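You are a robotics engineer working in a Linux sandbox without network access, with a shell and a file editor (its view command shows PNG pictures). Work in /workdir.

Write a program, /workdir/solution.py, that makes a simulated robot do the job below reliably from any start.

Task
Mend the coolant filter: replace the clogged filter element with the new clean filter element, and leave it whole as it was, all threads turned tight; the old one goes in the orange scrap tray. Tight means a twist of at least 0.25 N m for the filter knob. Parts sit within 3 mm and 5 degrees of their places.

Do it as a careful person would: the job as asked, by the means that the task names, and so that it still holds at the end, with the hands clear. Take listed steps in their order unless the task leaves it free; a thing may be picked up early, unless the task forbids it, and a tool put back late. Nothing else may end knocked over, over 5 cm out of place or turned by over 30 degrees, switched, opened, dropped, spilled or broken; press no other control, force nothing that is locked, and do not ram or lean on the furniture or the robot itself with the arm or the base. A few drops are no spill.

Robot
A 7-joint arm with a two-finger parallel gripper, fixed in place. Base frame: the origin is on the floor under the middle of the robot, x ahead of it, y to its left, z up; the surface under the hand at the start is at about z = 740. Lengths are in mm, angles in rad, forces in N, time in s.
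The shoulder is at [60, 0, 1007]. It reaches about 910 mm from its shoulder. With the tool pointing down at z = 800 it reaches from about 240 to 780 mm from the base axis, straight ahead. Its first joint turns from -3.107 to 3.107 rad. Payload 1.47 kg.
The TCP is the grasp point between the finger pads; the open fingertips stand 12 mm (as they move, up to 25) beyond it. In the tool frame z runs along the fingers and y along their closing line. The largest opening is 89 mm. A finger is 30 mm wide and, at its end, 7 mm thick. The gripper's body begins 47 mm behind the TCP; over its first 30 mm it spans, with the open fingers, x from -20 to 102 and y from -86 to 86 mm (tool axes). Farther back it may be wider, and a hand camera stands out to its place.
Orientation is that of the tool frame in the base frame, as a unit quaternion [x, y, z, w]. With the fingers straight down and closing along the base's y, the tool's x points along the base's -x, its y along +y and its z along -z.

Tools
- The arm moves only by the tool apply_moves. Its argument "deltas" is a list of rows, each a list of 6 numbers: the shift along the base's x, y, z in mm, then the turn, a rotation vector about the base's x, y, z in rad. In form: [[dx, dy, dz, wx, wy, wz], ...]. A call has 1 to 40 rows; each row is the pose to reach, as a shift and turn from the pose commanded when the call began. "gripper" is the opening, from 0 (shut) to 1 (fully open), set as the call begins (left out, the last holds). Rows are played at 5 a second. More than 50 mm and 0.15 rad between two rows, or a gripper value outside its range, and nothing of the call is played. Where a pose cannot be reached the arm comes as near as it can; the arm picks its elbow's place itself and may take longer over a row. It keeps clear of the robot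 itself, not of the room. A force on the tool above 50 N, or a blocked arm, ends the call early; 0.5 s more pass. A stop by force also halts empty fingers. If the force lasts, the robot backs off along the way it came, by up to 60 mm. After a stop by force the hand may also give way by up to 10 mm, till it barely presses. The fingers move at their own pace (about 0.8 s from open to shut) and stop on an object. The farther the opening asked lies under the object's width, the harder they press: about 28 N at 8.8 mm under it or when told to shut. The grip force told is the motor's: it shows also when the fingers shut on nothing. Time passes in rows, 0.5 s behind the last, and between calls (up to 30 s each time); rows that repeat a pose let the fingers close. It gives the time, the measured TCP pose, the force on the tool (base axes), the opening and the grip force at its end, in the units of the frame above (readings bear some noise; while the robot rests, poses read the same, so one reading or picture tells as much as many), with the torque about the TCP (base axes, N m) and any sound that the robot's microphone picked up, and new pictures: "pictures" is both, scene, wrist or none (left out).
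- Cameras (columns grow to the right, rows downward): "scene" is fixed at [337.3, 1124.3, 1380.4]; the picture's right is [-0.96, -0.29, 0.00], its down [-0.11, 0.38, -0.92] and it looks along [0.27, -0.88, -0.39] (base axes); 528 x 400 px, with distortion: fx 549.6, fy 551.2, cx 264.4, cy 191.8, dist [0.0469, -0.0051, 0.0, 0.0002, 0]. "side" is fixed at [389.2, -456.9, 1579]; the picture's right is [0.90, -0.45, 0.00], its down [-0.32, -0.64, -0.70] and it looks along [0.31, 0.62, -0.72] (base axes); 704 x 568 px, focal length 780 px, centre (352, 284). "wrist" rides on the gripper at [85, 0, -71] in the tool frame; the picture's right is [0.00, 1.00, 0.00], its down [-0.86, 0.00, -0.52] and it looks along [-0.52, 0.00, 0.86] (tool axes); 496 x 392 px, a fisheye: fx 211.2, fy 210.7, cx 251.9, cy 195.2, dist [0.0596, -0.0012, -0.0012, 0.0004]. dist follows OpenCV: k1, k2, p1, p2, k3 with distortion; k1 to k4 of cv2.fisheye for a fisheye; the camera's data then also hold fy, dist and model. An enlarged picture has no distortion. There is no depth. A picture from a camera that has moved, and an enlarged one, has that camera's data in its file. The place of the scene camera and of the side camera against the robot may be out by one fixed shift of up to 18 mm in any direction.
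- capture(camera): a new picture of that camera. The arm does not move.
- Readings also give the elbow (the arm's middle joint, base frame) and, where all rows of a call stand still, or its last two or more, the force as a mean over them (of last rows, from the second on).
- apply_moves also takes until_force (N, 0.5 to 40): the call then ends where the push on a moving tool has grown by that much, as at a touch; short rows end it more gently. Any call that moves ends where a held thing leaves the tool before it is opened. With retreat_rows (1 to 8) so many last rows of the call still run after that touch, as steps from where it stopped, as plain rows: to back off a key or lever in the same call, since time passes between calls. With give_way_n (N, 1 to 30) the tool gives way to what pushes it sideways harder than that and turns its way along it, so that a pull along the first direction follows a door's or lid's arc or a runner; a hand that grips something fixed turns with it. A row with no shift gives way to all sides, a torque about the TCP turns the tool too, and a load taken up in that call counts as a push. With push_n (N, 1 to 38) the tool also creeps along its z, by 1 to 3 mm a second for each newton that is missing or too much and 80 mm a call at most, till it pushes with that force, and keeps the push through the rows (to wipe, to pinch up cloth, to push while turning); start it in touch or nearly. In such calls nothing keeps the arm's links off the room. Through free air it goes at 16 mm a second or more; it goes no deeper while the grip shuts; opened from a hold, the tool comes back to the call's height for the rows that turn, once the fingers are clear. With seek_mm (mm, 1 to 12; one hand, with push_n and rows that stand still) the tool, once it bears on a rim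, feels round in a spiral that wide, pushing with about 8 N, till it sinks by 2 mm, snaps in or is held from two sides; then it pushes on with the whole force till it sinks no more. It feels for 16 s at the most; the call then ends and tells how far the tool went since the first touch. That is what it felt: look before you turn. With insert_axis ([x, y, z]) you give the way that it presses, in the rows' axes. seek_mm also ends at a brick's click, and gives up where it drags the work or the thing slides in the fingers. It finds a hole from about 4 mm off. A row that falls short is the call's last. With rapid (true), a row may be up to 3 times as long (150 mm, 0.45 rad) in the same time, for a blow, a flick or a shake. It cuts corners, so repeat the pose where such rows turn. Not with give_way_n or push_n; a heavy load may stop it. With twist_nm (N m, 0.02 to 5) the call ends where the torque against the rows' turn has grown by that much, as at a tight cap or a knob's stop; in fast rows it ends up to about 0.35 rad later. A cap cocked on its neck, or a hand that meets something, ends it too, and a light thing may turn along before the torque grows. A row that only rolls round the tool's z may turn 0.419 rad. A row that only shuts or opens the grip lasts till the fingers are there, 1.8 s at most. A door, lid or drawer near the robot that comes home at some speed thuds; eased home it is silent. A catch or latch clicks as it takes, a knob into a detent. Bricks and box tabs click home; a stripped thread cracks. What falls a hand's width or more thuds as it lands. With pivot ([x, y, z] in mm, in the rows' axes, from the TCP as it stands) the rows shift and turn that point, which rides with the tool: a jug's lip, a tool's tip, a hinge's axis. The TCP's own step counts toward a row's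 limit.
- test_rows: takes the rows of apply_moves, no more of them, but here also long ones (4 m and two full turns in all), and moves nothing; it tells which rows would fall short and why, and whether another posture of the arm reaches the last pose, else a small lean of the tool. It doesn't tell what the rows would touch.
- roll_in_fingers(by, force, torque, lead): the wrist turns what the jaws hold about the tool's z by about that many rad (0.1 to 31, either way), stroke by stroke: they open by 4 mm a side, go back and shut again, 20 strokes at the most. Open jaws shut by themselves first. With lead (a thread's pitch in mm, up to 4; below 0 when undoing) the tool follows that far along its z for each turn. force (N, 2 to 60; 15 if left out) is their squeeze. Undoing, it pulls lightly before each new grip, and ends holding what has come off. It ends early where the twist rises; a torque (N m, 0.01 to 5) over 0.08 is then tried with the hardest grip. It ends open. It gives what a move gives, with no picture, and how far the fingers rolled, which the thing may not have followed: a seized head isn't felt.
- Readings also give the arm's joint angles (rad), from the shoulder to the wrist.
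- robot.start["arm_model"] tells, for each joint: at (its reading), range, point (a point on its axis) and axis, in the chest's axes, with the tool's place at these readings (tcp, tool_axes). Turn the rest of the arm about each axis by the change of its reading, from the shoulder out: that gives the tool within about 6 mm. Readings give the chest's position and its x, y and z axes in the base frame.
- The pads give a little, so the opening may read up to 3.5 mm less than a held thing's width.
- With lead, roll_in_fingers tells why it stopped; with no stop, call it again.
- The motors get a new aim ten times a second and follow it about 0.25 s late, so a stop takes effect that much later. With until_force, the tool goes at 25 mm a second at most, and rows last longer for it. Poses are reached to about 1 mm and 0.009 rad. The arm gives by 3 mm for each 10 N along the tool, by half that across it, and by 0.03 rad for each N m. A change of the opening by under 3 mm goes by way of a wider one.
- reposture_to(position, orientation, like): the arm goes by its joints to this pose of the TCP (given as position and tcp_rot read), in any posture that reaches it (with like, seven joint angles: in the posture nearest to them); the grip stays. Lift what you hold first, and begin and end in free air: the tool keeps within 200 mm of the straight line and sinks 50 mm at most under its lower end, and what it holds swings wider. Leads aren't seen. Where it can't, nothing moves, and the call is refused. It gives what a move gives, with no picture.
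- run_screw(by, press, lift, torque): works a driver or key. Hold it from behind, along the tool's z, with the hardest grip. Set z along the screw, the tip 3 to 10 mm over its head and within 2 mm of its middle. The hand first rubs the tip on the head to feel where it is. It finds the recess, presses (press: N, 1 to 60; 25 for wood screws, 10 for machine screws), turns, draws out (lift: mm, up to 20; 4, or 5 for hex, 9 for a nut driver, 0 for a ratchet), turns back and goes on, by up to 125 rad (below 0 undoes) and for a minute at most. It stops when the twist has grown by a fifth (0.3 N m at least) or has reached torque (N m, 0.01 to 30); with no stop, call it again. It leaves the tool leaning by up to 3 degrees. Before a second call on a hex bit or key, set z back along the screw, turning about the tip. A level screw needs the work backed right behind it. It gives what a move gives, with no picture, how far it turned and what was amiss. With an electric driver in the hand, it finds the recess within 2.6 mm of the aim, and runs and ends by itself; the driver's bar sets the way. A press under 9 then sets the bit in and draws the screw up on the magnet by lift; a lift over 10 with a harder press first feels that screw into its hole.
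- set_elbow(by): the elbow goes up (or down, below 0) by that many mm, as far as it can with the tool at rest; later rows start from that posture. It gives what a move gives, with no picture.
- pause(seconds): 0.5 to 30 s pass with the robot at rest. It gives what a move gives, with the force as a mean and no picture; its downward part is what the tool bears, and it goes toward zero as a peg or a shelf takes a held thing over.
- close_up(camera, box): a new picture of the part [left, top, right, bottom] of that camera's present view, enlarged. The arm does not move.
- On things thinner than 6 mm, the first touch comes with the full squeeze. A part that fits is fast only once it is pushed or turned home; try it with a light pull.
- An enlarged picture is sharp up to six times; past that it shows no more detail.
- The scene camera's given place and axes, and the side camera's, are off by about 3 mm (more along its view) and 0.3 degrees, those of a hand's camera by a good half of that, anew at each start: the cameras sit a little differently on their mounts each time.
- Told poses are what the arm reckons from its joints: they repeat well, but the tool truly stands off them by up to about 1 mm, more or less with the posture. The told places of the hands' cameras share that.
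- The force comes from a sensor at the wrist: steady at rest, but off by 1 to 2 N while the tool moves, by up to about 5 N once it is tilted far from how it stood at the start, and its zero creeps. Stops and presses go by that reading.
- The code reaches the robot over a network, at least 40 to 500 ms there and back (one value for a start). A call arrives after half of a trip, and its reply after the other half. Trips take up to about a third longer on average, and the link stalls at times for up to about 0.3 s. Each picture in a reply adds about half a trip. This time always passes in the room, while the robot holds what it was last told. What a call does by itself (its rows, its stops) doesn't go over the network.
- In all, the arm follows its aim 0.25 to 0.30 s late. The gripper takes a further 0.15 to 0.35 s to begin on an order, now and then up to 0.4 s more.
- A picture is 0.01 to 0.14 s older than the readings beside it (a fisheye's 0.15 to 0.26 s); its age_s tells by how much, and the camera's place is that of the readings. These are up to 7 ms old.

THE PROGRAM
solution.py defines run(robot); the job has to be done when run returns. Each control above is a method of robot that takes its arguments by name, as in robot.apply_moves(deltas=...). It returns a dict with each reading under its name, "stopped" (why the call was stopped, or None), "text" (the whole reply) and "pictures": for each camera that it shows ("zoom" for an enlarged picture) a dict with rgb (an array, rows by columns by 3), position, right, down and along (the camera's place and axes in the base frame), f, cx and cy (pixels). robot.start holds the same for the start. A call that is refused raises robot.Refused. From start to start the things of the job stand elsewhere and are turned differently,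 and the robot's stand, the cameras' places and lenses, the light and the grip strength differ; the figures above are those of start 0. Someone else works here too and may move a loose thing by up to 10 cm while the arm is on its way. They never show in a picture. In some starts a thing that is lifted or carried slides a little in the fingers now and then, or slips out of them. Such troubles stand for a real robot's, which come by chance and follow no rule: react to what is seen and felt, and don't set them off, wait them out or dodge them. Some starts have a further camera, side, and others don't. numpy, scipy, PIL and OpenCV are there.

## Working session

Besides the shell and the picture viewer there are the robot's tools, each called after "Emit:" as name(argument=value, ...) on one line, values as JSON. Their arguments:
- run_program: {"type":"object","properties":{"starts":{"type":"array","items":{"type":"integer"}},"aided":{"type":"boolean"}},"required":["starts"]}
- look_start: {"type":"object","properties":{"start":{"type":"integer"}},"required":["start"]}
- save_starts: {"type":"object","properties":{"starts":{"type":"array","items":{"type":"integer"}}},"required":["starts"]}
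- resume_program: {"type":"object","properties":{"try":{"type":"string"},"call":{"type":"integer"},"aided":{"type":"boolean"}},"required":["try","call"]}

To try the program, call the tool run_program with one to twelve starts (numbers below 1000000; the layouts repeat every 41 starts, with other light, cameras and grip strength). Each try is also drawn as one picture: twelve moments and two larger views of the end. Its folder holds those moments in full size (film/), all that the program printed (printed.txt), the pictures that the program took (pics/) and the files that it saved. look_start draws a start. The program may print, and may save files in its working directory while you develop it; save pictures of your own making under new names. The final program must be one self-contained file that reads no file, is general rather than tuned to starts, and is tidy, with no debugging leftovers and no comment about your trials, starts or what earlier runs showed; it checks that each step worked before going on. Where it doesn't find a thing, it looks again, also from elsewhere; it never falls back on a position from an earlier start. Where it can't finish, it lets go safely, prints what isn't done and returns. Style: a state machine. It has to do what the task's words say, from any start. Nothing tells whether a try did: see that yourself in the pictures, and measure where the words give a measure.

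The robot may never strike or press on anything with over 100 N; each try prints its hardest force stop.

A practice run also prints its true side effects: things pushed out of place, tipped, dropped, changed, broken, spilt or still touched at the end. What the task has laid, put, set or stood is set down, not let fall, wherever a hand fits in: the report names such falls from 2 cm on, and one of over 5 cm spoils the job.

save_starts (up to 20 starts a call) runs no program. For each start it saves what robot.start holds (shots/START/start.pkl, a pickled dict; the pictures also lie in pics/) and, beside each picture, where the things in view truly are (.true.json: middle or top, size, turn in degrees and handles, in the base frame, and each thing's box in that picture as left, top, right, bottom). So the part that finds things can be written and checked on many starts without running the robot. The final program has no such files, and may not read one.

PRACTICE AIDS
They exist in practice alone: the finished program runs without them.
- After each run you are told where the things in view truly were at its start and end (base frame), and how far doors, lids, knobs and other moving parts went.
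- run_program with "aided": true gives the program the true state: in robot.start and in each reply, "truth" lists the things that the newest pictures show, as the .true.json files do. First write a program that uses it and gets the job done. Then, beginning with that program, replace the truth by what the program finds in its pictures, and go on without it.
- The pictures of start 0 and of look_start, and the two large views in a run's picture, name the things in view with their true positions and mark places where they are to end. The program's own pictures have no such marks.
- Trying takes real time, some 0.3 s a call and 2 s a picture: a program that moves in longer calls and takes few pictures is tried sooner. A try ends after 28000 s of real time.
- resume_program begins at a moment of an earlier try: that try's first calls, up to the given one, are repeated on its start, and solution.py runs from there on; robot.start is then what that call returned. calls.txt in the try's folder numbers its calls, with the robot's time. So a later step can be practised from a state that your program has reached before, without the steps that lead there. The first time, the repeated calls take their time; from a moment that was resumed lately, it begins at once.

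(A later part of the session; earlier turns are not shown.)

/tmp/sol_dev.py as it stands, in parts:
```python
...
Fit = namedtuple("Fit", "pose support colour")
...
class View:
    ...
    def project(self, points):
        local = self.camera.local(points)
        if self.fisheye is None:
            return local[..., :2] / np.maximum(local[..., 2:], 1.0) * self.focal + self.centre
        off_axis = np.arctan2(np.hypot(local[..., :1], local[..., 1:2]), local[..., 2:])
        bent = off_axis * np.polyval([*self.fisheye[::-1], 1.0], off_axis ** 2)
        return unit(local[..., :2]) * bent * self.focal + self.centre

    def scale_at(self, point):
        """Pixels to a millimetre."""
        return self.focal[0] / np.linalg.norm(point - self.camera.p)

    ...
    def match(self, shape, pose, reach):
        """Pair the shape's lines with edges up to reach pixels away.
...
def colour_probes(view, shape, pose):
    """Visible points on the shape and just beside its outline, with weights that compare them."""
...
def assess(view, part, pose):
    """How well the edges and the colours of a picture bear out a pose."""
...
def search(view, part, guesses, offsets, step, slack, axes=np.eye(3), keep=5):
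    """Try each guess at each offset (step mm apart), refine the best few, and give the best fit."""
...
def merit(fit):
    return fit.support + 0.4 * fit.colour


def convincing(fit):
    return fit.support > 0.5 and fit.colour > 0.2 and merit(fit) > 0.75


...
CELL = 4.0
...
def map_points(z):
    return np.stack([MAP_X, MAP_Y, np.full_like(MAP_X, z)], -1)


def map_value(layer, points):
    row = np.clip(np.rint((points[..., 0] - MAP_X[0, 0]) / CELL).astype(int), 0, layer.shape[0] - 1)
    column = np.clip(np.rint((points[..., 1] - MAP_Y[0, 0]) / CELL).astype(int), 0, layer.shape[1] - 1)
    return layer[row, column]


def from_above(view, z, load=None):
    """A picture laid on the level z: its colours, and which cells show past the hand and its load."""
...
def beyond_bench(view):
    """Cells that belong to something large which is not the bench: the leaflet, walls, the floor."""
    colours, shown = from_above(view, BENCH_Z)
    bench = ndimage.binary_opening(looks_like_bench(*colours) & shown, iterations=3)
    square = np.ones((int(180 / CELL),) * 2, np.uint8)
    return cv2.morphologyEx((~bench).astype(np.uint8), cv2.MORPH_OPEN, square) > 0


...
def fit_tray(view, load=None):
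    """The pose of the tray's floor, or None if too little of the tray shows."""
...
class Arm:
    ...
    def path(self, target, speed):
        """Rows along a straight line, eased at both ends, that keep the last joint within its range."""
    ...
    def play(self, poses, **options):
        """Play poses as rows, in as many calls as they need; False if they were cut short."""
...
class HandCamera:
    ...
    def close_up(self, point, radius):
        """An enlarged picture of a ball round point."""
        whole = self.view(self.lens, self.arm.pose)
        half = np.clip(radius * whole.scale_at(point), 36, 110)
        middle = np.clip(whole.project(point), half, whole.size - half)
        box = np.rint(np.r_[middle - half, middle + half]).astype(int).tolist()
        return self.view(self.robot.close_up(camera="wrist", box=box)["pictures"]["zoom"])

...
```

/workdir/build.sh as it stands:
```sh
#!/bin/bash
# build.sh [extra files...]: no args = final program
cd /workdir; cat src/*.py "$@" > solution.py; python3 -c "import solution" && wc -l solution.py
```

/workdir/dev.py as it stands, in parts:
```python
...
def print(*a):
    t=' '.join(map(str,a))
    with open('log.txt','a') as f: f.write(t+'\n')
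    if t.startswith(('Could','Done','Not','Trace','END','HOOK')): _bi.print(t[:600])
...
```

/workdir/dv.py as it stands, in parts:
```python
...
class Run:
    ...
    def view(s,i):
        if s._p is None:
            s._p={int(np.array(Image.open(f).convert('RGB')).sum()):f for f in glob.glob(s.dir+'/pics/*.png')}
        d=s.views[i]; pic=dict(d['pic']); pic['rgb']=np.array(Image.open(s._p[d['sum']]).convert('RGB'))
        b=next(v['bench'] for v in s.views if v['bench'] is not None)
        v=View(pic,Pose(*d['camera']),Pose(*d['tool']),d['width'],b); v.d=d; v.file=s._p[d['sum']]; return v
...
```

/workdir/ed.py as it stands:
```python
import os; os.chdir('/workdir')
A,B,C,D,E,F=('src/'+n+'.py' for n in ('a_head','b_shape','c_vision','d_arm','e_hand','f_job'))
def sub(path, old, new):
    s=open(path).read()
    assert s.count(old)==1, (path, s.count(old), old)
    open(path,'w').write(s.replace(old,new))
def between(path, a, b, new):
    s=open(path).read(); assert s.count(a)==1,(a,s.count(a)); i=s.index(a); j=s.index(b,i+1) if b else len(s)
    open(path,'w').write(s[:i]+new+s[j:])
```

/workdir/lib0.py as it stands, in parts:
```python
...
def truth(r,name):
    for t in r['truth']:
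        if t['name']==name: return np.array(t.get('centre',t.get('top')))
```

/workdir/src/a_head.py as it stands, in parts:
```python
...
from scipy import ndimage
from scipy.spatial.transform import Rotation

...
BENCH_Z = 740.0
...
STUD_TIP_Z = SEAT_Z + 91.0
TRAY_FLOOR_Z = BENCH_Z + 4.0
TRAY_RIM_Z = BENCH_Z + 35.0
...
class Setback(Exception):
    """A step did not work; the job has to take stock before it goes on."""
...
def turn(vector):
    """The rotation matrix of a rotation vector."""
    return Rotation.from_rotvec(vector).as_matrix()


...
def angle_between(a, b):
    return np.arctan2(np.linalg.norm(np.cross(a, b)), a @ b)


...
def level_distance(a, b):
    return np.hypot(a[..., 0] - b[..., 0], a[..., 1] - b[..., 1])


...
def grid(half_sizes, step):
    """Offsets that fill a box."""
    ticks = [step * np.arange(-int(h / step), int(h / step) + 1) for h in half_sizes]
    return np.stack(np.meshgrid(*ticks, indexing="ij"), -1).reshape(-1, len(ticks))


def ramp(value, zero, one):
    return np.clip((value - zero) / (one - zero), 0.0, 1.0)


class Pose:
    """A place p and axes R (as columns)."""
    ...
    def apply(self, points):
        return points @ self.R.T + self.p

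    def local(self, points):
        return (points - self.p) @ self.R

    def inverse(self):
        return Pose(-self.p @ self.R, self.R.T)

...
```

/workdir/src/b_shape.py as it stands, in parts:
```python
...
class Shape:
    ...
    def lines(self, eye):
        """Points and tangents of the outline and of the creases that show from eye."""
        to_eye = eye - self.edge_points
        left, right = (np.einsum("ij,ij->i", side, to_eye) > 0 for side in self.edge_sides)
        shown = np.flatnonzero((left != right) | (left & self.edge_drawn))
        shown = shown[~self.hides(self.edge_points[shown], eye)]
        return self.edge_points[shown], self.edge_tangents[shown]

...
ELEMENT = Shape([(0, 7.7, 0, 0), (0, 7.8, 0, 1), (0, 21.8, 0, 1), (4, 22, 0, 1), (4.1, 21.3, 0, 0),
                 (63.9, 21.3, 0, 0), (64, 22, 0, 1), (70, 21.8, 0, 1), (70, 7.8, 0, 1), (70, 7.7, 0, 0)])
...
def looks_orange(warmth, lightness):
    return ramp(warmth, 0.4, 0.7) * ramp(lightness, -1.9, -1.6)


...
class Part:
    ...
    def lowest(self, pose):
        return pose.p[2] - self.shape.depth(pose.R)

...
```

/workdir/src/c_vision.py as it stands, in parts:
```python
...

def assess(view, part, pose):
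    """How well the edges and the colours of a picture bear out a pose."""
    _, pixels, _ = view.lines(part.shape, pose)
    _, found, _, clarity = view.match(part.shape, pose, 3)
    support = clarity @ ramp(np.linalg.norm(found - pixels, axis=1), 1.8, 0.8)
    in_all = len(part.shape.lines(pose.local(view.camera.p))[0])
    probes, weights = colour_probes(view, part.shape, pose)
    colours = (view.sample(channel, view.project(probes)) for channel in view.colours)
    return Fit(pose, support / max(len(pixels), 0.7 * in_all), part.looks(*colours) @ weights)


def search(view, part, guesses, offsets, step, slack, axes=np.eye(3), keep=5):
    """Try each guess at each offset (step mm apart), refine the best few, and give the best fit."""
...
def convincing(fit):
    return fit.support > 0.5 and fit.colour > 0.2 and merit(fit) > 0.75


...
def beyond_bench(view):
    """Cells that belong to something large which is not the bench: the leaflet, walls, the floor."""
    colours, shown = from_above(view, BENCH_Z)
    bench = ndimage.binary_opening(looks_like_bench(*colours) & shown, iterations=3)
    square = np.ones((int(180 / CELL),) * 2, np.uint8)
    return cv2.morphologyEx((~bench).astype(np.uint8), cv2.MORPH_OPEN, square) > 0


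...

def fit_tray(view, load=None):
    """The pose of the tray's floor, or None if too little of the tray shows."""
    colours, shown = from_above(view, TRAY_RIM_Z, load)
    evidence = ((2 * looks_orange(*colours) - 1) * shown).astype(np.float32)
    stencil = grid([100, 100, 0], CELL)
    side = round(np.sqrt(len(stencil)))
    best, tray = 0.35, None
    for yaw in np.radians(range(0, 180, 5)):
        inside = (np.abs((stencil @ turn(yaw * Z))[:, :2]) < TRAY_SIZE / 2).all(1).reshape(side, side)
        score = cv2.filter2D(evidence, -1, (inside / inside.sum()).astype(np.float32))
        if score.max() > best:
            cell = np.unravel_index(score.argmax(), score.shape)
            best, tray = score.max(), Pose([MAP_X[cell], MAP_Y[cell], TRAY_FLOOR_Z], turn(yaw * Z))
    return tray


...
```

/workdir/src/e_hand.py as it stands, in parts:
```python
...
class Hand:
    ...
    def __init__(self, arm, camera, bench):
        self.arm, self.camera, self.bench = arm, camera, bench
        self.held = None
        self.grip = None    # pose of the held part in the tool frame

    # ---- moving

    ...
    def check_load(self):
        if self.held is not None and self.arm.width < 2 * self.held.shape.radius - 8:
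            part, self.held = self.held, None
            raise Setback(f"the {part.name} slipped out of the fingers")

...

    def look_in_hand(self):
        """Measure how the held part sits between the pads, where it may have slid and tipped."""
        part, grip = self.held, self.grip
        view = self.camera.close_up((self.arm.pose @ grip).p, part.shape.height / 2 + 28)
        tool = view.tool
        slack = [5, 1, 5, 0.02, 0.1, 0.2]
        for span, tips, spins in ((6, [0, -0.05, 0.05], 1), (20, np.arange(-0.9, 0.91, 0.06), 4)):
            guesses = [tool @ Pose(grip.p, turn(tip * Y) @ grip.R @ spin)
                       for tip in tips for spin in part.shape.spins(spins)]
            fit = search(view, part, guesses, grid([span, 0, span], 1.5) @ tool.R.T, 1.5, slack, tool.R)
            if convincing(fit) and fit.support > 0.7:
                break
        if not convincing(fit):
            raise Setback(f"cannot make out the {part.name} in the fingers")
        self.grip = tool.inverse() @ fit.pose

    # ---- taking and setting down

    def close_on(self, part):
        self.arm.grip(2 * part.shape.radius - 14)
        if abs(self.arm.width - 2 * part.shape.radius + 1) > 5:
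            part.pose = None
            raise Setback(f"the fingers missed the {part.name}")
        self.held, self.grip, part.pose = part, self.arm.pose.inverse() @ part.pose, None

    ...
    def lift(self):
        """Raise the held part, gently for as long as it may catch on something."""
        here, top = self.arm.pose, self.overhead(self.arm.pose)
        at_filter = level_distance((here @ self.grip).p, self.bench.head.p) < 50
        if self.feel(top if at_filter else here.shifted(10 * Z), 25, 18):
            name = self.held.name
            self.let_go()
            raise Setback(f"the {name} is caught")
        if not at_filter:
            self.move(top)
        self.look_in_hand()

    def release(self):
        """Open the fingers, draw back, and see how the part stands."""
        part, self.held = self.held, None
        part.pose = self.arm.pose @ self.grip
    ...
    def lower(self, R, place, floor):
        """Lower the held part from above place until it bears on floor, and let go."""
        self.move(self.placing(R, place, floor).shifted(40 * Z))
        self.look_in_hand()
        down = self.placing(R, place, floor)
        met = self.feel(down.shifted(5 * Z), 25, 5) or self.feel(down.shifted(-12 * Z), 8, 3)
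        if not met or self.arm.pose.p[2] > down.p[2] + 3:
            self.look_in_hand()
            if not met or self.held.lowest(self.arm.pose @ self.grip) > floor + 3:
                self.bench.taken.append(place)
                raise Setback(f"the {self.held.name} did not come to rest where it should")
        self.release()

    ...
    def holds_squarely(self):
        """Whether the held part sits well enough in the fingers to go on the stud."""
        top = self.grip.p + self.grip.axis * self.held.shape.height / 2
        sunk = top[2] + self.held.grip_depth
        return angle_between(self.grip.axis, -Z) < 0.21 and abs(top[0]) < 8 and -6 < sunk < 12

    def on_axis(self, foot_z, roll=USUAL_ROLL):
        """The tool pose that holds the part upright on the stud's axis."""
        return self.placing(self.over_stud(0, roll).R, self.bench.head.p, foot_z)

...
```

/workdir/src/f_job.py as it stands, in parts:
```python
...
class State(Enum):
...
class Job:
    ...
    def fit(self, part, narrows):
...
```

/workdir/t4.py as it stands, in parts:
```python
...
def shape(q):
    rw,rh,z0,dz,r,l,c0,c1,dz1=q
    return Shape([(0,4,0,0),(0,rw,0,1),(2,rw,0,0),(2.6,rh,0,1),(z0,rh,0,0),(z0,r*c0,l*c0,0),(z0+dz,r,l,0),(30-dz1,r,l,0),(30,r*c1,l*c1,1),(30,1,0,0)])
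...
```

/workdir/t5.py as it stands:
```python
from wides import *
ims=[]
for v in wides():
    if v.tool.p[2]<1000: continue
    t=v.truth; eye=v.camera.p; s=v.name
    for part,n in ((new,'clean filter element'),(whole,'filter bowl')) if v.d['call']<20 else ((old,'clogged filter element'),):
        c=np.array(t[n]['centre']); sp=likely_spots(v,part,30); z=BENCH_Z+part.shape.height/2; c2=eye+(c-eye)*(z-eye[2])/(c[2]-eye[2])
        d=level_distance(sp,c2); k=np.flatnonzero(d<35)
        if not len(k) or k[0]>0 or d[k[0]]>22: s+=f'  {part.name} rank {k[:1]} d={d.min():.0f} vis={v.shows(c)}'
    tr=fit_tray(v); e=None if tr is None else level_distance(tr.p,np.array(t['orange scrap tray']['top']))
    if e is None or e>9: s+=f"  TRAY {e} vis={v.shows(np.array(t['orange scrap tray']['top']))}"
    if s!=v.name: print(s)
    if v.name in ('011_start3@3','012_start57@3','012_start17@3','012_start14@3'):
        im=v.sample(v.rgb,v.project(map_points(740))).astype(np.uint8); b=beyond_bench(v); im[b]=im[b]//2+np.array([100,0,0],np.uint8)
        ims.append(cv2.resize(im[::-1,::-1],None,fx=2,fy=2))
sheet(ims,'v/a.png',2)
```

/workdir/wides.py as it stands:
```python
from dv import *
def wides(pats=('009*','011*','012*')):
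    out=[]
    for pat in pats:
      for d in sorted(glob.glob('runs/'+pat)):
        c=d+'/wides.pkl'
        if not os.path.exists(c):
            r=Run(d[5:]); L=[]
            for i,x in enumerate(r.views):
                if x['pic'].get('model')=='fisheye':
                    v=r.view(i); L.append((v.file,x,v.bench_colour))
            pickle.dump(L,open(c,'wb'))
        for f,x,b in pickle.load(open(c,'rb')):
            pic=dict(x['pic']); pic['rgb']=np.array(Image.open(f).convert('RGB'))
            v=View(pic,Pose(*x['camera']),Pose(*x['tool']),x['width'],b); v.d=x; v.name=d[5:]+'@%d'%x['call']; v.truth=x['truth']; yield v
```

View /workdir/v/a.png

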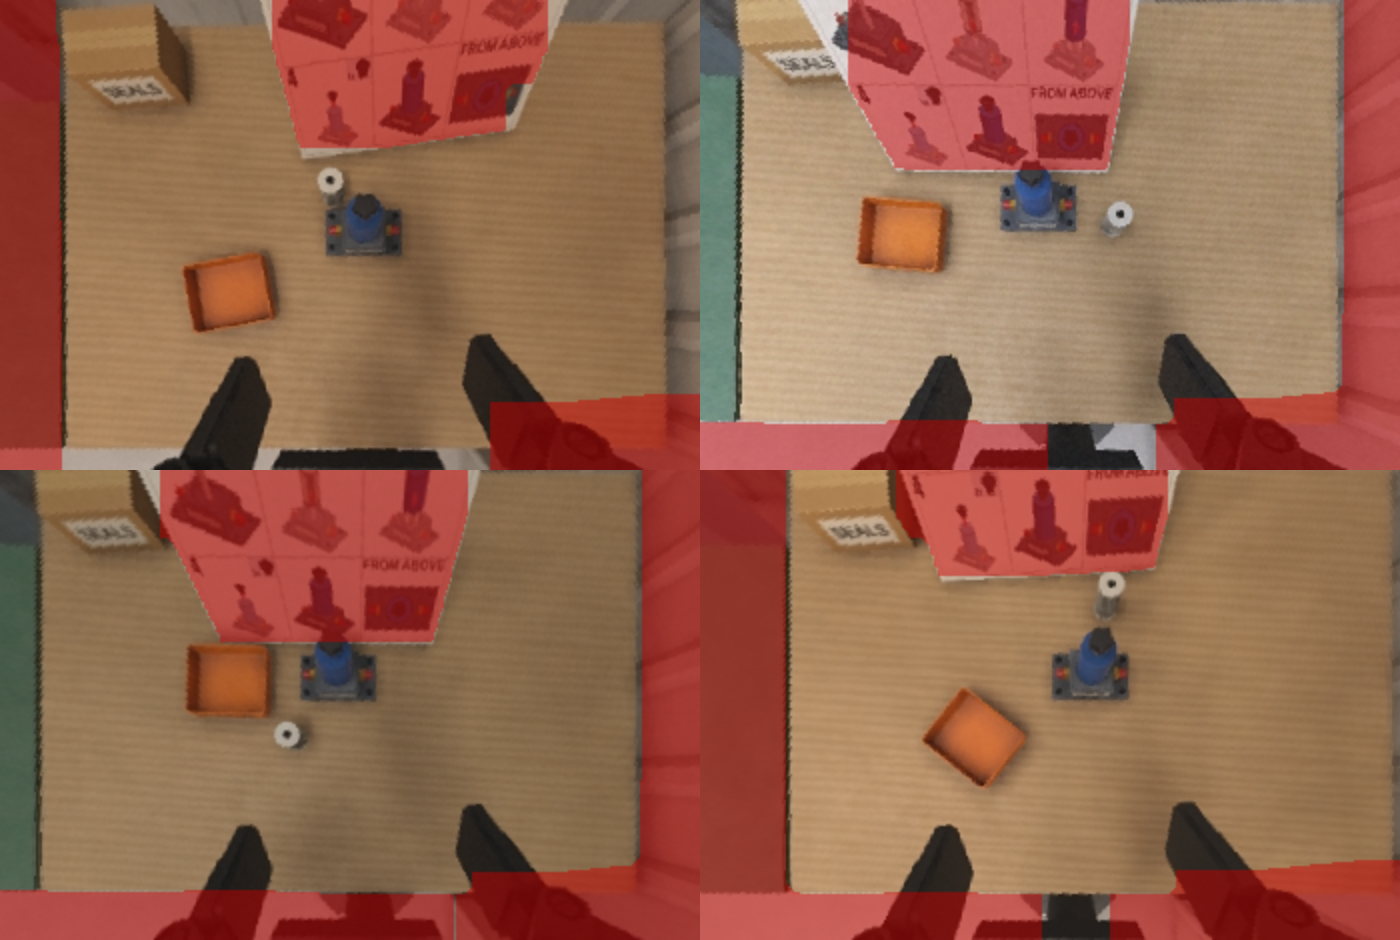

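```bash
cd /workdir && python3 - <<'EOF'
from ed import *
sub(B,"return ramp(warmth, 0.4, 0.7) * ramp(lightness, -1.9, -1.6)","return ramp(warmth + 0.25 * lightness, 0.13, 0.28) * ramp(lightness, -1.9, -1.6)")
between(C,"def assess(view","    probes, weights = colour_probes(view, part.shape, pose)",'''def assess(view, part, pose):
    """How well the edges and the colours of a picture bear out a pose."""
    every = view.project(pose.apply(part.shape.lines(pose.local(view.camera.p))[0]))

    def lengths(pixels):
        return 1 / np.exp(-np.square(cdist(pixels, every) / (1.3 * view.scale_at(pose.p)))).sum(1)

    _, pixels, _ = view.lines(part.shape, pose)
    _, found, _, clarity = view.match(part.shape, pose, 3)
    support = (clarity * ramp(np.linalg.norm(found - pixels, axis=1), 1.8, 0.8)) @ lengths(pixels)
    support /= max(lengths(pixels).sum(), 0.7 * lengths(every).sum())
''')
sub(C,"return Fit(pose, support / max(len(pixels), 0.7 * in_all), part.looks(*colours) @ weights)","return Fit(pose, support, part.looks(*colours) @ weights)")
sub(A,"from scipy.spatial.transform","from scipy.spatial.distance import cdist\nfrom scipy.spatial.transform")
between(C,"    square = np.ones((int(180","def fit_tray",'''    side = int(180 / CELL)
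    other = np.pad(~bench, side, constant_values=True)
    return ndimage.maximum_filter(ndimage.minimum_filter(other, side), side)[side:-side, side:-side]


def likely_spots(view, part, count=6):
    """Places where a blob of the part's colour and size shows, the likeliest first."""
    z = BENCH_Z + part.shape.height / 2
    points, eye = map_points(z), view.camera.p
    colours, shown = from_above(view, z)
    unlikely = map_value(beyond_bench(view), eye + (points - eye) * (BENCH_Z - eye[2]) / (z - eye[2]))
    unlikely |= level_distance(points, 0 * Z) > 930
    likeness = part.looks(*colours) * shown * np.where(unlikely, 0.3, 1.0)
    size = part.shape.radius / CELL
    blobs = ndimage.gaussian_filter(likeness, 0.6 * size) - 0.7 * ndimage.gaussian_filter(likeness, 2 * size)
    peaks = (blobs == ndimage.maximum_filter(blobs, int(3 * size))) & (blobs > 0.1)
    return points[peaks][np.argsort(-blobs[peaks])[:count]]


''')
EOF
python3 t5.py; cat > t6.py <<'EOF'
import sys; from dv import *
rows=[]
for pat in sys.argv[1:]:
  for d in sorted(glob.glob('runs/'+pat)):
    r=Run(d[5:])
    for f in r.fits:
        if not f['truth']: continue
        v=r.view(f['view']); a=assess(v,PARTS[f['part']],Pose(f['p'],f['R']))
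        rows.append((d[5:],f['call'],f['part'],f['sup'],a.support,a.colour,np.linalg.norm(f['p']-f['truth']['centre']),np.linalg.norm(f['p']-v.camera.p)))
P=lambda L:[print('  %s@%d %s %.2f->%.2f col %.2f err %.1f dist %.0f'%x) for x in L]
print('true, worst'); P(sorted([x for x in rows if x[6]<6],key=lambda x:x[4])[:40])
print('false, best'); P(sorted([x for x in rows if x[6]>=6],key=lambda x:-x[4])[:12])
EOF
python3 t6.py '009*' '011*' | grep -v 'start3@.. knob'
```

```text
009_start16@10  TRAY 15.0 vis=True
009_start16@12  clean element rank [0] d=29 vis=True
009_start16@14  clean element rank [3] d=19 vis=True  TRAY 9.848857801796104 vis=True
011_start10@7  clean element rank [1] d=10 vis=True  TRAY None vis=False
011_start10@9  clean element rank [] d=36 vis=False
011_start10@11  TRAY 22.135943621178654 vis=True
011_start11@7  TRAY None vis=False
011_start3@10  clean element rank [1] d=25 vis=True  TRAY None vis=False
011_start3@12  clean element rank [2] d=4 vis=True
011_start3@14  clean element rank [0] d=35 vis=True  TRAY 22.02271554554524 vis=True
011_start8@8  clean element rank [1] d=8 vis=True  TRAY 16.76305461424021 vis=True
012_start126@5  TRAY None vis=False
012_start126@7  clean element rank [2] d=7 vis=True
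012_start126@9  clean element rank [0] d=32 vis=True  TRAY 26.019223662515376 vis=True
012_start14@7  clean element rank [0] d=25 vis=True
012_start14@9  TRAY 12.083045973594572 vis=True
012_start15@5  TRAY None vis=False
012_start15@7  clean element rank [] d=157 vis=False
012_start15@9  TRAY 20.396078054371138 vis=True
012_start17@5  clean element rank [1] d=21 vis=True  TRAY 9.219544457292887 vis=True
012_start17@9  clean element rank [0] d=28 vis=True  filter rank [0] d=27 vis=True  TRAY 10.816653826391969 vis=True
012_start18@5  TRAY None vis=False
012_start18@7  clean element rank [] d=189 vis=False
012_start18@9  TRAY 14.317821063276353 vis=True
012_start19@5  TRAY 19.697715603592208 vis=True
012_start19@7  clean element rank [0] d=32 vis=True
012_start19@9  filter rank [0] d=24 vis=True
012_start44@5  clean element rank [0] d=25 vis=True  TRAY None vis=False
012_start44@7  clean element rank [1] d=3 vis=True
012_start44@9  clean element rank [0] d=35 vis=True  TRAY 22.02271554554524 vis=True
012_start45@5  TRAY 14.212670403551895 vis=True
012_start45@7  clean element rank [] d=50 vis=True
012_start45@9  clean element rank [0] d=26 vis=True
012_start53@5  clean element rank [4] d=28 vis=False
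012_start53@7  clean element rank [] d=92 vis=False
012_start53@9  clean element rank [0] d=22 vis=True
012_start57@3  clean element rank [0] d=23 vis=True
012_start57@5  TRAY 12.041594578792296 vis=True
012_start57@7  clean element rank [] d=38 vis=True
012_start57@9  clean element rank [4] d=19 vis=True
012_start85@5  TRAY None vis=False
012_start85@7  clean element rank [1] d=5 vis=True
012_start85@9  clean element rank [0] d=29 vis=True  TRAY 26.1725046566048 vis=True
012_start92@5  TRAY None vis=False
012_start92@7  clean element rank [6] d=33 vis=False
012_start92@9  TRAY 13.341664064126334 vis=True
true, worst
  011_start5@43 knob 0.65->0.63 col 0.53 err 1.7 dist 128
  011_start5@191 knob 0.72->0.65 col 0.87 err 0.3 dist 174
  011_start6@183 knob 0.71->0.69 col 0.83 err 1.8 dist 170
  011_start7@165 knob 0.71->0.69 col 0.69 err 0.6 dist 125
  011_start5@26 knob 0.73->0.69 col 0.86 err 0.6 dist 175
  011_start5@189 knob 0.72->0.70 col 0.90 err 0.4 dist 174
  011_start5@183 knob 0.71->0.70 col 0.89 err 2.1 dist 177
  011_start5@160 knob 0.68->0.70 col 0.71 err 1.5 dist 125
  011_start5@160 knob 0.68->0.70 col 0.71 err 1.5 dist 125
  011_start5@165 knob 0.71->0.70 col 0.69 err 1.4 dist 126
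  011_start5@43 knob 0.68->0.70 col 0.60 err 1.6 dist 127
  009_start4@45 knob 0.74->0.71 col 0.73 err 1.8 dist 175
  009_start4@172 knob 0.68->0.71 col 0.93 err 1.5 dist 174
  011_start7@160 knob 0.72->0.71 col 0.49 err 1.5 dist 125
  009_start16@4 filter 0.77->0.71 col 0.96 err 2.4 dist 478
  011_start7@4 filter 0.77->0.73 col 0.99 err 2.3 dist 466
  011_start10@46 knob 0.72->0.73 col 0.71 err 1.4 dist 127
  009_start16@196 knob 0.67->0.73 col 0.91 err 2.0 dist 171
  011_start5@35 knob 0.73->0.73 col 0.90 err 1.0 dist 175
  011_start13@164 knob 0.74->0.74 col 0.76 err 1.4 dist 123
  009_start4@4 filter 0.77->0.74 col 0.98 err 3.7 dist 498
  009_start1@4 filter 0.77->0.74 col 0.95 err 3.0 dist 506
false, best
  011_start2@217 clogged element 0.50->0.49 col 0.46 err 332.5 dist 458
  011_start3@5 clean element 0.50->0.48 col 0.71 err 408.9 dist 753
  011_start3@5 clean element 0.47->0.48 col 0.65 err 413.5 dist 756
  011_start3@7 clean element 0.49->0.45 col 0.67 err 86.6 dist 504
  011_start10@214 clogged element 0.56->0.44 col 0.58 err 484.6 dist 761
  009_start16@6 clean element 0.40->0.43 col 0.79 err 174.8 dist 517
  009_start16@224 clogged element 0.43->0.43 col 0.50 err 364.6 dist 619
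  011_start3@7 clean element 0.45->0.42 col 0.67 err 86.4 dist 513
  009_start16@6 clean element 0.39->0.42 col 0.76 err 211.1 dist 417
  009_start16@5 clean element 0.43->0.41 col 0.68 err 473.2 dist 735
  011_start0@5 clean element 0.41->0.40 col 0.78 err 563.8 dist 791
  011_start3@8 clean element 0.69->0.39 col 0.44 err 579.3 dist 620
```

```bash
cd /workdir && python3 - <<'EOF'
from ed import *
sub(C,"return fit.support > 0.5 and fit.colour > 0.2 and merit(fit) > 0.75","return fit.support > 0.55 and fit.colour > 0.2 and merit(fit) > 0.75")
sub(C,'''    colours, shown = from_above(view, TRAY_RIM_Z, load)
    evidence = ((2 * looks_orange(*colours) - 1) * shown).astype(np.float32)
''','''    layers = [from_above(view, z, load) for z in (TRAY_FLOOR_Z, TRAY_RIM_Z)]
    floor, rim = ((2 * looks_orange(*colours) - 1) * shown for colours, shown in layers)
    evidence = np.where(floor * rim == 0, floor + rim, np.minimum(floor, rim)).astype(np.float32)
''')
between(E,"    def look_in_hand(self):","    # ---- taking and setting down",'''    def look_in_hand(self):
        """Measure how the held part sits between the pads, where it may have slid and tipped."""
        part, grip = self.held, self.grip
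        view = self.camera.close_up((self.arm.pose @ grip).p, part.shape.height / 2 + 28)
        tool = view.tool
        fits = []
        for span, tips, spins in ((6, [0, -0.05, 0.05], 8), (20, np.arange(-0.9, 0.91, 0.06), 4)):
            guesses = [tool @ Pose(grip.p * [1, 0, 1], turn(tip * Y) @ grip.R @ spin)
                       for tip in tips for spin in part.shape.spins(spins)]
            offsets = grid([span, 1.5 * part.shape.lobed, span], 1.5) @ tool.R.T
            fits.append(search(view, part, guesses, offsets, 1.5, [5, 2, 5, 0.03, 0.1, 0.2], tool.R))
            if convincing(fits[-1]) and fits[-1].support > 0.68:
                break
        best = max(fits, key=merit)
        self.grip_seen = convincing(best)
        if self.grip_seen:
            self.grip = tool.inverse() @ best.pose

''')
sub(E,"        self.grip = None    # pose of the held part in the tool frame\n","        self.grip = None        # pose of the held part in the tool frame\n        self.grip_seen = False  # whether the last picture bore that out\n")
sub(E,"if not met or self.held.lowest(self.arm.pose @ self.grip) > floor + 3:","if not met or self.grip_seen and self.held.lowest(self.arm.pose @ self.grip) > floor + 3:")
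sub(E,"return angle_between(self.grip.axis, -Z) < 0.21 and abs(top[0]) < 8 and -6 < sunk < 12","return self.grip_seen and angle_between(self.grip.axis, -Z) < 0.21 and abs(top[0]) < 8 and -6 < sunk < 12")
sub(E,'''        self.look_in_hand()
        self.move(self.on_axis(STUD_TIP_Z + 7, roll))
''','''        self.look_in_hand()
        if not self.holds_squarely():
            raise Setback(f"the {self.held.name} has shifted in the fingers")
        self.move(self.on_axis(STUD_TIP_Z + 7, roll))
''')
EOF
python3 t5.py | grep 'TRAY.*True'; python3 - <<'EOF'
from wides import *
for v in wides():
    if v.tool.p[2]<1000 and 42<v.width<45 and 'clogged filter element' in v.truth:
        c=np.array(v.truth['clogged filter element']['centre']); t=np.array(v.truth['orange scrap tray']['top'])
        if c[2]>790:
            tr=fit_tray(v,Pose(c).apply(ELEMENT.vertices)); print(None if tr is None else round(level_distance(tr.p,t)),end=' ')
EOF
cat > h_drop.py <<'EOF'

def _hook(job,spy):
    rng=np.random.default_rng(int(abs(np.asarray(spy.start['pictures']['wrist']['rgb']).sum())))
    hand,arm=job.hand,job.arm; m0=hand.move
    todo={(State.REMOVE_KNOB,State.START_KNOB)[rng.integers(2)],(State.REMOVE_BOWL,State.FIT_BOWL)[rng.integers(2)],State.SCRAP_ELEMENT,State.FIT_ELEMENT}
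    todo=set(rng.choice(sorted(todo,key=lambda s:s.name),2,replace=False))
    def move(target,width=None):
        if hand.held is not None and job.step in todo and level_distance(target.p,arm.pose.p)>60:
            todo.discard(job.step); P=arm.path(target,130.0); k=rng.integers(1,len(P)); w=arm.width
            arm.play(P[:k]); p=arm.pose.p; arm.play(P[k:],gripper=(w+6)/89); arm.grip(w-14); spy.pause(seconds=2)
            print('HOOK dropped',hand.held.name,'at',p)
            hand.check_load()
        m0(target,width)
    hand.move=move
EOF
./build.sh dev.py h_drop.py
```

```text
012_start57@5  TRAY 15.524174696260024 vis=True
1 1 1 1 1 1 2 2 1 1 1 1 1 2 2 3 3 1 1 1 1 3 3 3 3 1 1 1 1 1520 solution.py
```

Emit:
run_program(starts=[3,14,15,17,18,19,41,42,43,46,47,48], aided=true)

```text
start 3: the program ran to its end; ended at 1300 s after 439 calls; force stops 0; side effects: none; picture: runs/013_start3/film.png
truly, at the start (base frame, mm): clean filter element middle [703.0, 88.0, 775.0], turned 47.0 degrees; filter bowl middle [630.0, 30.0, 817.0], turned -90.0 degrees; filter knob middle [629.0, 30.0, 873.0], turned -90.0 degrees; orange scrap tray top [511.0, 286.0, 744.0], turned -80.0 degrees
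truly, at the end (base frame, mm): clean filter element middle [703.0, 88.0, 775.0], turned 47.0 degrees; filter bowl middle [630.0, 30.0, 817.0], turned -91.0 degrees; filter knob middle [499.0, 131.0, 756.0], turned 66.0 degrees; orange scrap tray top [511.0, 286.0, 744.0], turned -80.0 degrees; scrap tray middle [511.0, 286.0, 757.0], turned -80.0 degrees; filter leaflet middle [900.0, -45.0, 873.0], turned -82.0 degrees
HOOK dropped knob at [609.23  31.85 920.67]
Could not unscrew the knob and set it aside: the knob slipped out of the fingers
Could not unscrew the knob and set it aside: the knob is not where it seemed to be
Could not unscrew the knob and set it aside: the knob is not where it seemed to be
Could not unscrew the knob and set it aside: the knob is not where it seemed to be
Could not unscrew the knob and set it aside: the knob is not where it seemed to be
Could not unscrew the knob and set it aside: the knob is not where it seemed to be
Could not unscrew the knob and set it aside: the knob is not where it seemed to be
Could not unscrew the knob and set it aside: the knob is not where it seemed to be
Not done: unscrew the knob and set it aside; lift off the bowl; put the clogged element in the scrap tray; fit the clean element; put the bowl back; start the knob on its thread; screw the knob down; make sure that the knob is tight; look the work over
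END REMOVE_KNOB {'REMOVE_KNOB': 8}

start 14: the program ran to its end; ended at 361 s after 97 calls; force stops 0; side effects: none; picture: runs/013_start14/film.png
truly, at the start (base frame, mm): clean filter element middle [646.0, -67.0, 775.0], turned -127.0 degrees; filter bowl middle [680.0, 80.0, 817.0], turned -90.0 degrees; filter knob middle [679.0, 80.0, 873.0], turned -90.0 degrees; orange scrap tray top [621.0, 339.0, 744.0], turned -95.0 degrees
truly, at the end (base frame, mm): clean filter element middle [646.0, -67.0, 775.0], turned -127.0 degrees; filter bowl middle [680.0, 80.0, 817.0], turned -90.0 degrees; filter knob middle [521.0, 126.0, 755.0], turned -53.0 degrees; orange scrap tray top [621.0, 339.0, 744.0], turned -95.0 degrees
HOOK dropped knob at [545.22  80.33 920.85]
Could not unscrew the knob and set it aside: the knob slipped out of the fingers
Could not unscrew the knob and set it aside: the knob is out of reach
Not done: unscrew the knob and set it aside; lift off the bowl; put the clogged element in the scrap tray; fit the clean element; put the bowl back; start the knob on its thread; screw the knob down; make sure that the knob is tight; look the work over
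END REMOVE_KNOB {'REMOVE_KNOB': 2}

start 15: the program ran to its end; ended at 2185 s after 1097 calls; force stops 0; side effects: none; picture: runs/013_start15/film.png
truly, at the start (base frame, mm): clean filter element middle [566.0, -49.0, 775.0], turned 84.0 degrees; filter bowl middle [630.0, 130.0, 817.0], turned -90.0 degrees; filter knob middle [629.0, 130.0, 873.0], turned -90.0 degrees; orange scrap tray top [456.0, 244.0, 744.0], turned -102.0 degrees
truly, at the end (base frame, mm): clean filter element middle [630.0, 130.0, 811.0], turned -133.0 degrees; filter bowl middle [630.0, 131.0, 817.0], turned -81.0 degrees; filter knob middle [471.0, -1.0, 755.0], turned 29.0 degrees; clogged filter element middle [456.0, 245.0, 779.0], turned -73.0 degrees; orange scrap tray top [456.0, 244.0, 744.0], turned -102.0 degrees; scrap tray middle [456.0, 244.0, 757.0], turned -102.0 degrees; filter leaflet middle [875.0, 38.0, 873.0], turned -106.0 degrees
HOOK dropped clean element at [621.61 108.87 940.04]
Could not fit the clean element: the clean element slipped out of the fingers
Could not fit the clean element: cannot get a straight grip on the clean element
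Could not fit the clean element: cannot get a straight grip on the clean element
Could not fit the clean element: cannot get a straight grip on the clean element
Could not fit the clean element: cannot get a straight grip on the clean element
HOOK dropped knob at [495.25  67.09 920.56]
Could not start the knob on its thread: the knob slipped out of the fingers
Could not start the knob on its thread: the knob is not where it seemed to be
Could not start the knob on its thread: the knob is not where it seemed to be
Could not start the knob on its thread: the knob is not where it seemed to be
Could not start the knob on its thread: the knob is not where it seemed to be
Could not start the knob on its thread: the knob is not where it seemed to be
Could not start the knob on its thread: the knob is not where it seemed to be
Could not start the knob on its thread: the knob is not where it seemed to be
Not done: start the knob on its thread; screw the knob down; make sure that the knob is tight; look the work over
END START_KNOB {'FIT_ELEMENT': 5, 'START_KNOB': 8}

start 17: the program ran to its end; ended at 1584 s after 623 calls; force stops 0; side effects: none; picture: runs/013_start17/film.png
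truly, at the start (base frame, mm): clean filter element middle [557.0, 164.0, 775.0], turned 71.0 degrees; filter bowl middle [680.0, 80.0, 817.0], turned -90.0 degrees; filter knob middle [679.0, 80.0, 873.0], turned -90.0 degrees; orange scrap tray top [666.0, 289.0, 744.0], turned -91.0 degrees
truly, at the end (base frame, mm): clean filter element middle [680.0, 81.0, 811.0], turned 88.0 degrees; filter bowl middle [680.0, 80.0, 817.0], turned -115.0 degrees; filter knob middle [261.0, 227.0, 755.0], turned 68.0 degrees; clogged filter element middle [668.0, 288.0, 779.0], turned -68.0 degrees; orange scrap tray top [666.0, 289.0, 744.0], turned -91.0 degrees; scrap tray middle [666.0, 289.0, 757.0], turned -91.0 degrees; filter leaflet middle [845.0, 102.0, 873.0], turned -90.0 degrees
HOOK dropped bowl at [671.35  11.6  952.33]
Could not lift off the bowl: the bowl slipped out of the fingers
HOOK dropped knob at [601.85  68.97 920.59]
Could not start the knob on its thread: the knob slipped out of the fingers
Could not start the knob on its thread: the knob is not where it seemed to be
Could not start the knob on its thread: the knob is not where it seemed to be
Could not start the knob on its thread: the knob is not where it seemed to be
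Could not start the knob on its thread: the knob is not where it seemed to be
Could not start the knob on its thread: the knob is not where it seemed to be
Could not start the knob on its thread: the knob is not where it seemed to be
Could not start the knob on its thread: the knob is not where it seemed to be
Not done: start the knob on its thread; screw the knob down; make sure that the knob is tight; look the work over
END START_KNOB {'REMOVE_BOWL': 1, 'START_KNOB': 8}

start 18: the program ran to its end; ended at 968 s after 371 calls; force stops 0; side effects: none; picture: runs/013_start18/film.png
truly, at the start (base frame, mm): clean filter element middle [485.0, -239.0, 775.0], turned 54.0 degrees; filter bowl middle [630.0, -20.0, 817.0], turned -90.0 degrees; filter knob middle [629.0, -20.0, 873.0], turned -90.0 degrees; orange scrap tray top [498.0, 225.0, 744.0], turned -107.0 degrees; scrap tray middle [498.0, 225.0, 757.0], turned -107.0 degrees
truly, at the end (base frame, mm): clean filter element middle [630.0, -20.0, 811.0], turned 87.0 degrees; filter bowl middle [631.0, -20.0, 817.0], turned -85.0 degrees; filter knob middle [631.0, -19.0, 873.0], turned 147.0 degrees; clogged filter element middle [501.0, 224.0, 779.0], turned -58.0 degrees; orange scrap tray top [498.0, 225.0, 744.0], turned -107.0 degrees; scrap tray middle [498.0, 225.0, 757.0], turned -107.0 degrees
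HOOK dropped clean element at [ 550.52 -140.28  939.7 ]
Could not fit the clean element: the clean element slipped out of the fingers
HOOK dropped knob at [499.19 -20.25 920.58]
Could not start the knob on its thread: the knob slipped out of the fingers
Done: the element is changed, the old one is in the tray, the knob bears 0.44 N m.
END INSPECT {'FIT_ELEMENT': 1, 'START_KNOB': 1}

start 19: the program ran to its end; ended at 917 s after 333 calls; force stops 0; side effects: none; picture: runs/013_start19/film.png
truly, at the start (base frame, mm): clean filter element middle [680.0, -100.0, 775.0], turned 162.0 degrees; filter bowl middle [730.0, 80.0, 817.0], turned -90.0 degrees; filter knob middle [729.0, 80.0, 873.0], turned -90.0 degrees; orange scrap tray top [612.0, 258.0, 744.0], turned -69.0 degrees; scrap tray middle [612.0, 258.0, 757.0], turned -69.0 degrees
truly, at the end (base frame, mm): clean filter element middle [730.0, 81.0, 811.0], turned 172.0 degrees; filter bowl middle [730.0, 81.0, 817.0], turned 54.0 degrees; filter knob middle [730.0, 79.0, 873.0], turned -22.0 degrees; clogged filter element middle [611.0, 260.0, 779.0], turned -74.0 degrees; orange scrap tray top [612.0, 258.0, 744.0], turned -69.0 degrees
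HOOK dropped knob at [606.58  80.05 921.03]
Could not unscrew the knob and set it aside: the knob slipped out of the fingers
Could not unscrew the knob and set it aside: the knob is not between the fingers
Could not put the clogged element in the scrap tray: a move was stopped: stopped in row 1: the held thing left the tool; the commanded pose is now the measured one
Could not get clear after a setback: the clogged element slipped out of the fingers
Could not put the bowl back: a move was stopped: stopped in row 8: the held thing left the tool; the commanded pose is now the measured one
Could not get clear after a setback: the bowl slipped out of the fingers
HOOK dropped bowl at [670.82  40.77 952.04]
Could not put the bowl back: the bowl slipped out of the fingers
Could not put the bowl back: a move was stopped: stopped in row 8: the held thing left the tool; the commanded pose is now the measured one
Could not get clear after a setback: the bowl slipped out of the fingers
Done: the element is changed, the old one is in the tray, the knob bears 0.44 N m.
END INSPECT {'REMOVE_KNOB': 2, 'SCRAP_ELEMENT': 2, 'FIT_BOWL': 5}

start 41: the program ran to its end; ended at 894 s after 477 calls; force stops 0; side effects: none; picture: runs/013_start41/film.png
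truly, at the start (base frame, mm): clean filter element middle [621.0, 6.0, 775.0], turned 100.0 degrees; filter bowl middle [730.0, 30.0, 817.0], turned -90.0 degrees; filter knob middle [729.0, 30.0, 873.0], turned -90.0 degrees; orange scrap tray top [648.0, 258.0, 744.0], turned -55.0 degrees
truly, at the end (base frame, mm): 
HOOK dropped clean element at [708.01  26.38 940.1 ]
Could not fit the clean element: the clean element slipped out of the fingers
HOOK dropped bowl at [644.72  66.02 952.41]
Could not put the bowl back: the bowl slipped out of the fingers
Could not put the bowl back: the bowl does not go down over the stud
Could not put the bowl back: the bowl does not go down over the stud
Could not put the bowl back: the bowl does not go down over the stud
Could not put the bowl back: the bowl does not go down over the stud
Could not put the bowl back: the bowl does not go down over the stud
Could not put the bowl back: the bowl does not go down over the stud
Could not put the bowl back: the bowl does not go down over the stud
Not done: put the bowl back; start the knob on its thread; screw the knob down; make sure that the knob is tight; look the work over
END FIT_BOWL {'FIT_ELEMENT': 1, 'FIT_BOWL': 8}

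start 42: the program ran to its end; ended at 627 s after 265 calls; force stops 0; side effects: none; picture: runs/013_start42/film.png
truly, at the start (base frame, mm): clean filter element middle [591.0, 26.0, 775.0], turned 129.0 degrees; filter bowl middle [730.0, 130.0, 817.0], turned -90.0 degrees; filter knob middle [729.0, 130.0, 873.0], turned -90.0 degrees; orange scrap tray top [629.0, 367.0, 744.0], turned -58.0 degrees
truly, at the end (base frame, mm): clean filter element middle [542.0, 49.0, 762.0], turned 84.0 degrees; filter bowl middle [877.0, -190.0, 768.0], turned -137.0 degrees; filter knob middle [575.0, 146.0, 755.0], turned 43.0 degrees; clogged filter element middle [628.0, 372.0, 779.0], turned -71.0 degrees; orange scrap tray top [629.0, 367.0, 744.0], turned -58.0 degrees; scrap tray middle [629.0, 367.0, 757.0], turned -58.0 degrees
HOOK dropped bowl at [704.15 -14.83 952.46]
Could not lift off the bowl: the bowl slipped out of the fingers
HOOK dropped clean element at [632.26  98.43 940.21]
Could not fit the clean element: the clean element slipped out of the fingers
Could not fit the clean element: the clean element is not where it seemed to be
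Could not fit the clean element: the clean element is not where it seemed to be
Could not fit the clean element: the clean element is not where it seemed to be
Could not fit the clean element: the clean element is not where it seemed to be
Could not fit the clean element: the clean element is not where it seemed to be
Could not fit the clean element: a move was stopped: stopped in row 9: the held thing left the tool; the commanded pose is now the measured one
Could not get clear after a setback: the clean element slipped out of the fingers
Not done: fit the clean element; put the bowl back; start the knob on its thread; screw the knob down; make sure that the knob is tight; look the work over
END FIT_ELEMENT {'REMOVE_BOWL': 1, 'FIT_ELEMENT': 8}

start 43: the program ran to its end; ended at 709 s after 340 calls; force stops 0; side effects: cf knob on the floor; picture: runs/013_start43/film.png
truly, at the start (base frame, mm): clean filter element middle [444.0, -83.0, 775.0], turned -170.0 degrees; filter bowl middle [680.0, -20.0, 817.0], turned -90.0 degrees; filter knob middle [679.0, -20.0, 873.0], turned -90.0 degrees; orange scrap tray top [565.0, 181.0, 744.0], turned -99.0 degrees
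truly, at the end (base frame, mm): clean filter element middle [680.0, -19.0, 811.0], turned -162.0 degrees; filter bowl middle [681.0, -20.0, 817.0], turned 95.0 degrees; filter knob middle [75.0, -497.0, 17.0], turned 171.0 degrees; clogged filter element middle [569.0, 185.0, 779.0], turned -79.0 degrees; orange scrap tray top [565.0, 181.0, 744.0], turned -99.0 degrees; scrap tray middle [565.0, 181.0, 757.0], turned -99.0 degrees
Could not fit the clean element: cannot get a straight grip on the clean element
HOOK dropped bowl at [680.97 -88.55 952.24]
Could not put the bowl back: the bowl slipped out of the fingers
HOOK dropped knob at [675.07 -19.86 920.78]
Could not start the knob on its thread: the knob slipped out of the fingers
Could not start the knob on its thread: the knob is out of reach
Not done: start the knob on its thread; screw the knob down; make sure that the knob is tight; look the work over
END START_KNOB {'FIT_ELEMENT': 1, 'FIT_BOWL': 1, 'START_KNOB': 2}

start 46: the program ran to its end; ended at 1922 s after 1116 calls; force stops 0; side effects: none; picture: runs/013_start46/film.png
truly, at the start (base frame, mm): clean filter element middle [489.0, 82.0, 775.0], turned -140.0 degrees; filter bowl middle [630.0, 80.0, 817.0], turned -90.0 degrees; filter knob middle [629.0, 80.0, 873.0], turned -90.0 degrees; orange scrap tray top [645.0, 328.0, 744.0], turned -103.0 degrees
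truly, at the end (base frame, mm): clean filter element middle [631.0, 80.0, 811.0], turned -141.0 degrees; filter bowl middle [501.0, 222.0, 768.0], turned 130.0 degrees; filter knob middle [622.0, -80.0, 755.0], turned 93.0 degrees; clogged filter element middle [641.0, 328.0, 766.0], turned -150.0 degrees; orange scrap tray top [643.0, 329.0, 744.0], turned -103.0 degrees; scrap tray middle [643.0, 329.0, 757.0], turned -103.0 degrees; filter leaflet middle [893.0, 159.0, 873.0], turned -89.0 degrees
HOOK dropped clogged element at [630.87 104.54 940.27]
Could not put the clogged element in the scrap tray: the clogged element slipped out of the fingers
HOOK dropped bowl at [518.4  183.31 952.  ]
Could not put the bowl back: the bowl slipped out of the fingers
Could not put the bowl back: cannot get a straight grip on the bowl
Could not put the bowl back: the bowl is not where it seemed to be
Could not put the bowl back: cannot get a straight grip on the bowl
Could not put the bowl back: cannot get a straight grip on the bowl
Could not put the bowl back: cannot get a straight grip on the bowl
Could not put the bowl back: cannot get a straight grip on the bowl
Could not put the bowl back: cannot get a straight grip on the bowl
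Not done: put the bowl back; start the knob on its thread; screw the knob down; make sure that the knob is tight; look the work over
END FIT_BOWL {'SCRAP_ELEMENT': 1, 'FIT_BOWL': 8}

start 47: the program ran to its end; ended at 850 s after 275 calls; force stops 0; side effects: none; picture: runs/013_start47/film.png
truly, at the start (base frame, mm): clean filter element middle [692.0, -54.0, 775.0], turned 111.0 degrees; filter bowl middle [630.0, 130.0, 817.0], turned -90.0 degrees; filter knob middle [629.0, 130.0, 873.0], turned -90.0 degrees; orange scrap tray top [586.0, 370.0, 744.0], turned -116.0 degrees; scrap tray middle [586.0, 370.0, 757.0], turned -116.0 degrees
truly, at the end (base frame, mm): clean filter element middle [631.0, 130.0, 811.0], turned 95.0 degrees; filter bowl middle [630.0, 131.0, 817.0], turned -89.0 degrees; filter knob middle [630.0, 129.0, 873.0], turned -21.0 degrees; clogged filter element middle [589.0, 378.0, 766.0], turned 30.0 degrees; orange scrap tray top [585.0, 376.0, 744.0], turned -115.0 degrees
HOOK dropped clogged element at [616.05 202.34 940.42]
Could not put the clogged element in the scrap tray: the clogged element slipped out of the fingers
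HOOK dropped clean element at [683.65 -63.73 930.32]
Could not fit the clean element: the clean element slipped out of the fingers
Could not fit the clean element: a move was stopped: stopped in row 10: the held thing left the tool; the commanded pose is now the measured one
Could not get clear after a setback: the clean element slipped out of the fingers
Done: the element is changed, the old one is in the tray, the knob bears 0.43 N m.
END INSPECT {'SCRAP_ELEMENT': 1, 'FIT_ELEMENT': 3}

start 48: the program ran to its end; ended at 1112 s after 501 calls; force stops 0; side effects: none; picture: runs/013_start48/film.png
truly, at the start (base frame, mm): clean filter element middle [460.0, 59.0, 775.0], turned -159.0 degrees; filter bowl middle [630.0, 130.0, 817.0], turned -90.0 degrees; filter knob middle [629.0, 130.0, 873.0], turned -90.0 degrees; orange scrap tray top [614.0, 378.0, 744.0], turned -80.0 degrees
truly, at the end (base frame, mm): 
HOOK dropped bowl at [627.19  81.74 952.07]
Could not lift off the bowl: the bowl slipped out of the fingers
Could not put the bowl back: the bowl does not go down over the stud
Could not put the bowl back: the bowl does not go down over the stud
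Could not put the bowl back: the bowl does not go down over the stud
Could not put the bowl back: the bowl does not go down over the stud
Could not put the bowl back: the bowl does not go down over the stud
Could not put the bowl back: the bowl does not go down over the stud
Could not put the bowl back: the bowl does not go down over the stud
Could not put the bowl back: the bowl does not go down over the stud
Not done: put the bowl back; start the knob on its thread; screw the knob down; make sure that the knob is tight; look the work over
END FIT_BOWL {'REMOVE_BOWL': 1, 'FIT_BOWL': 8}
```

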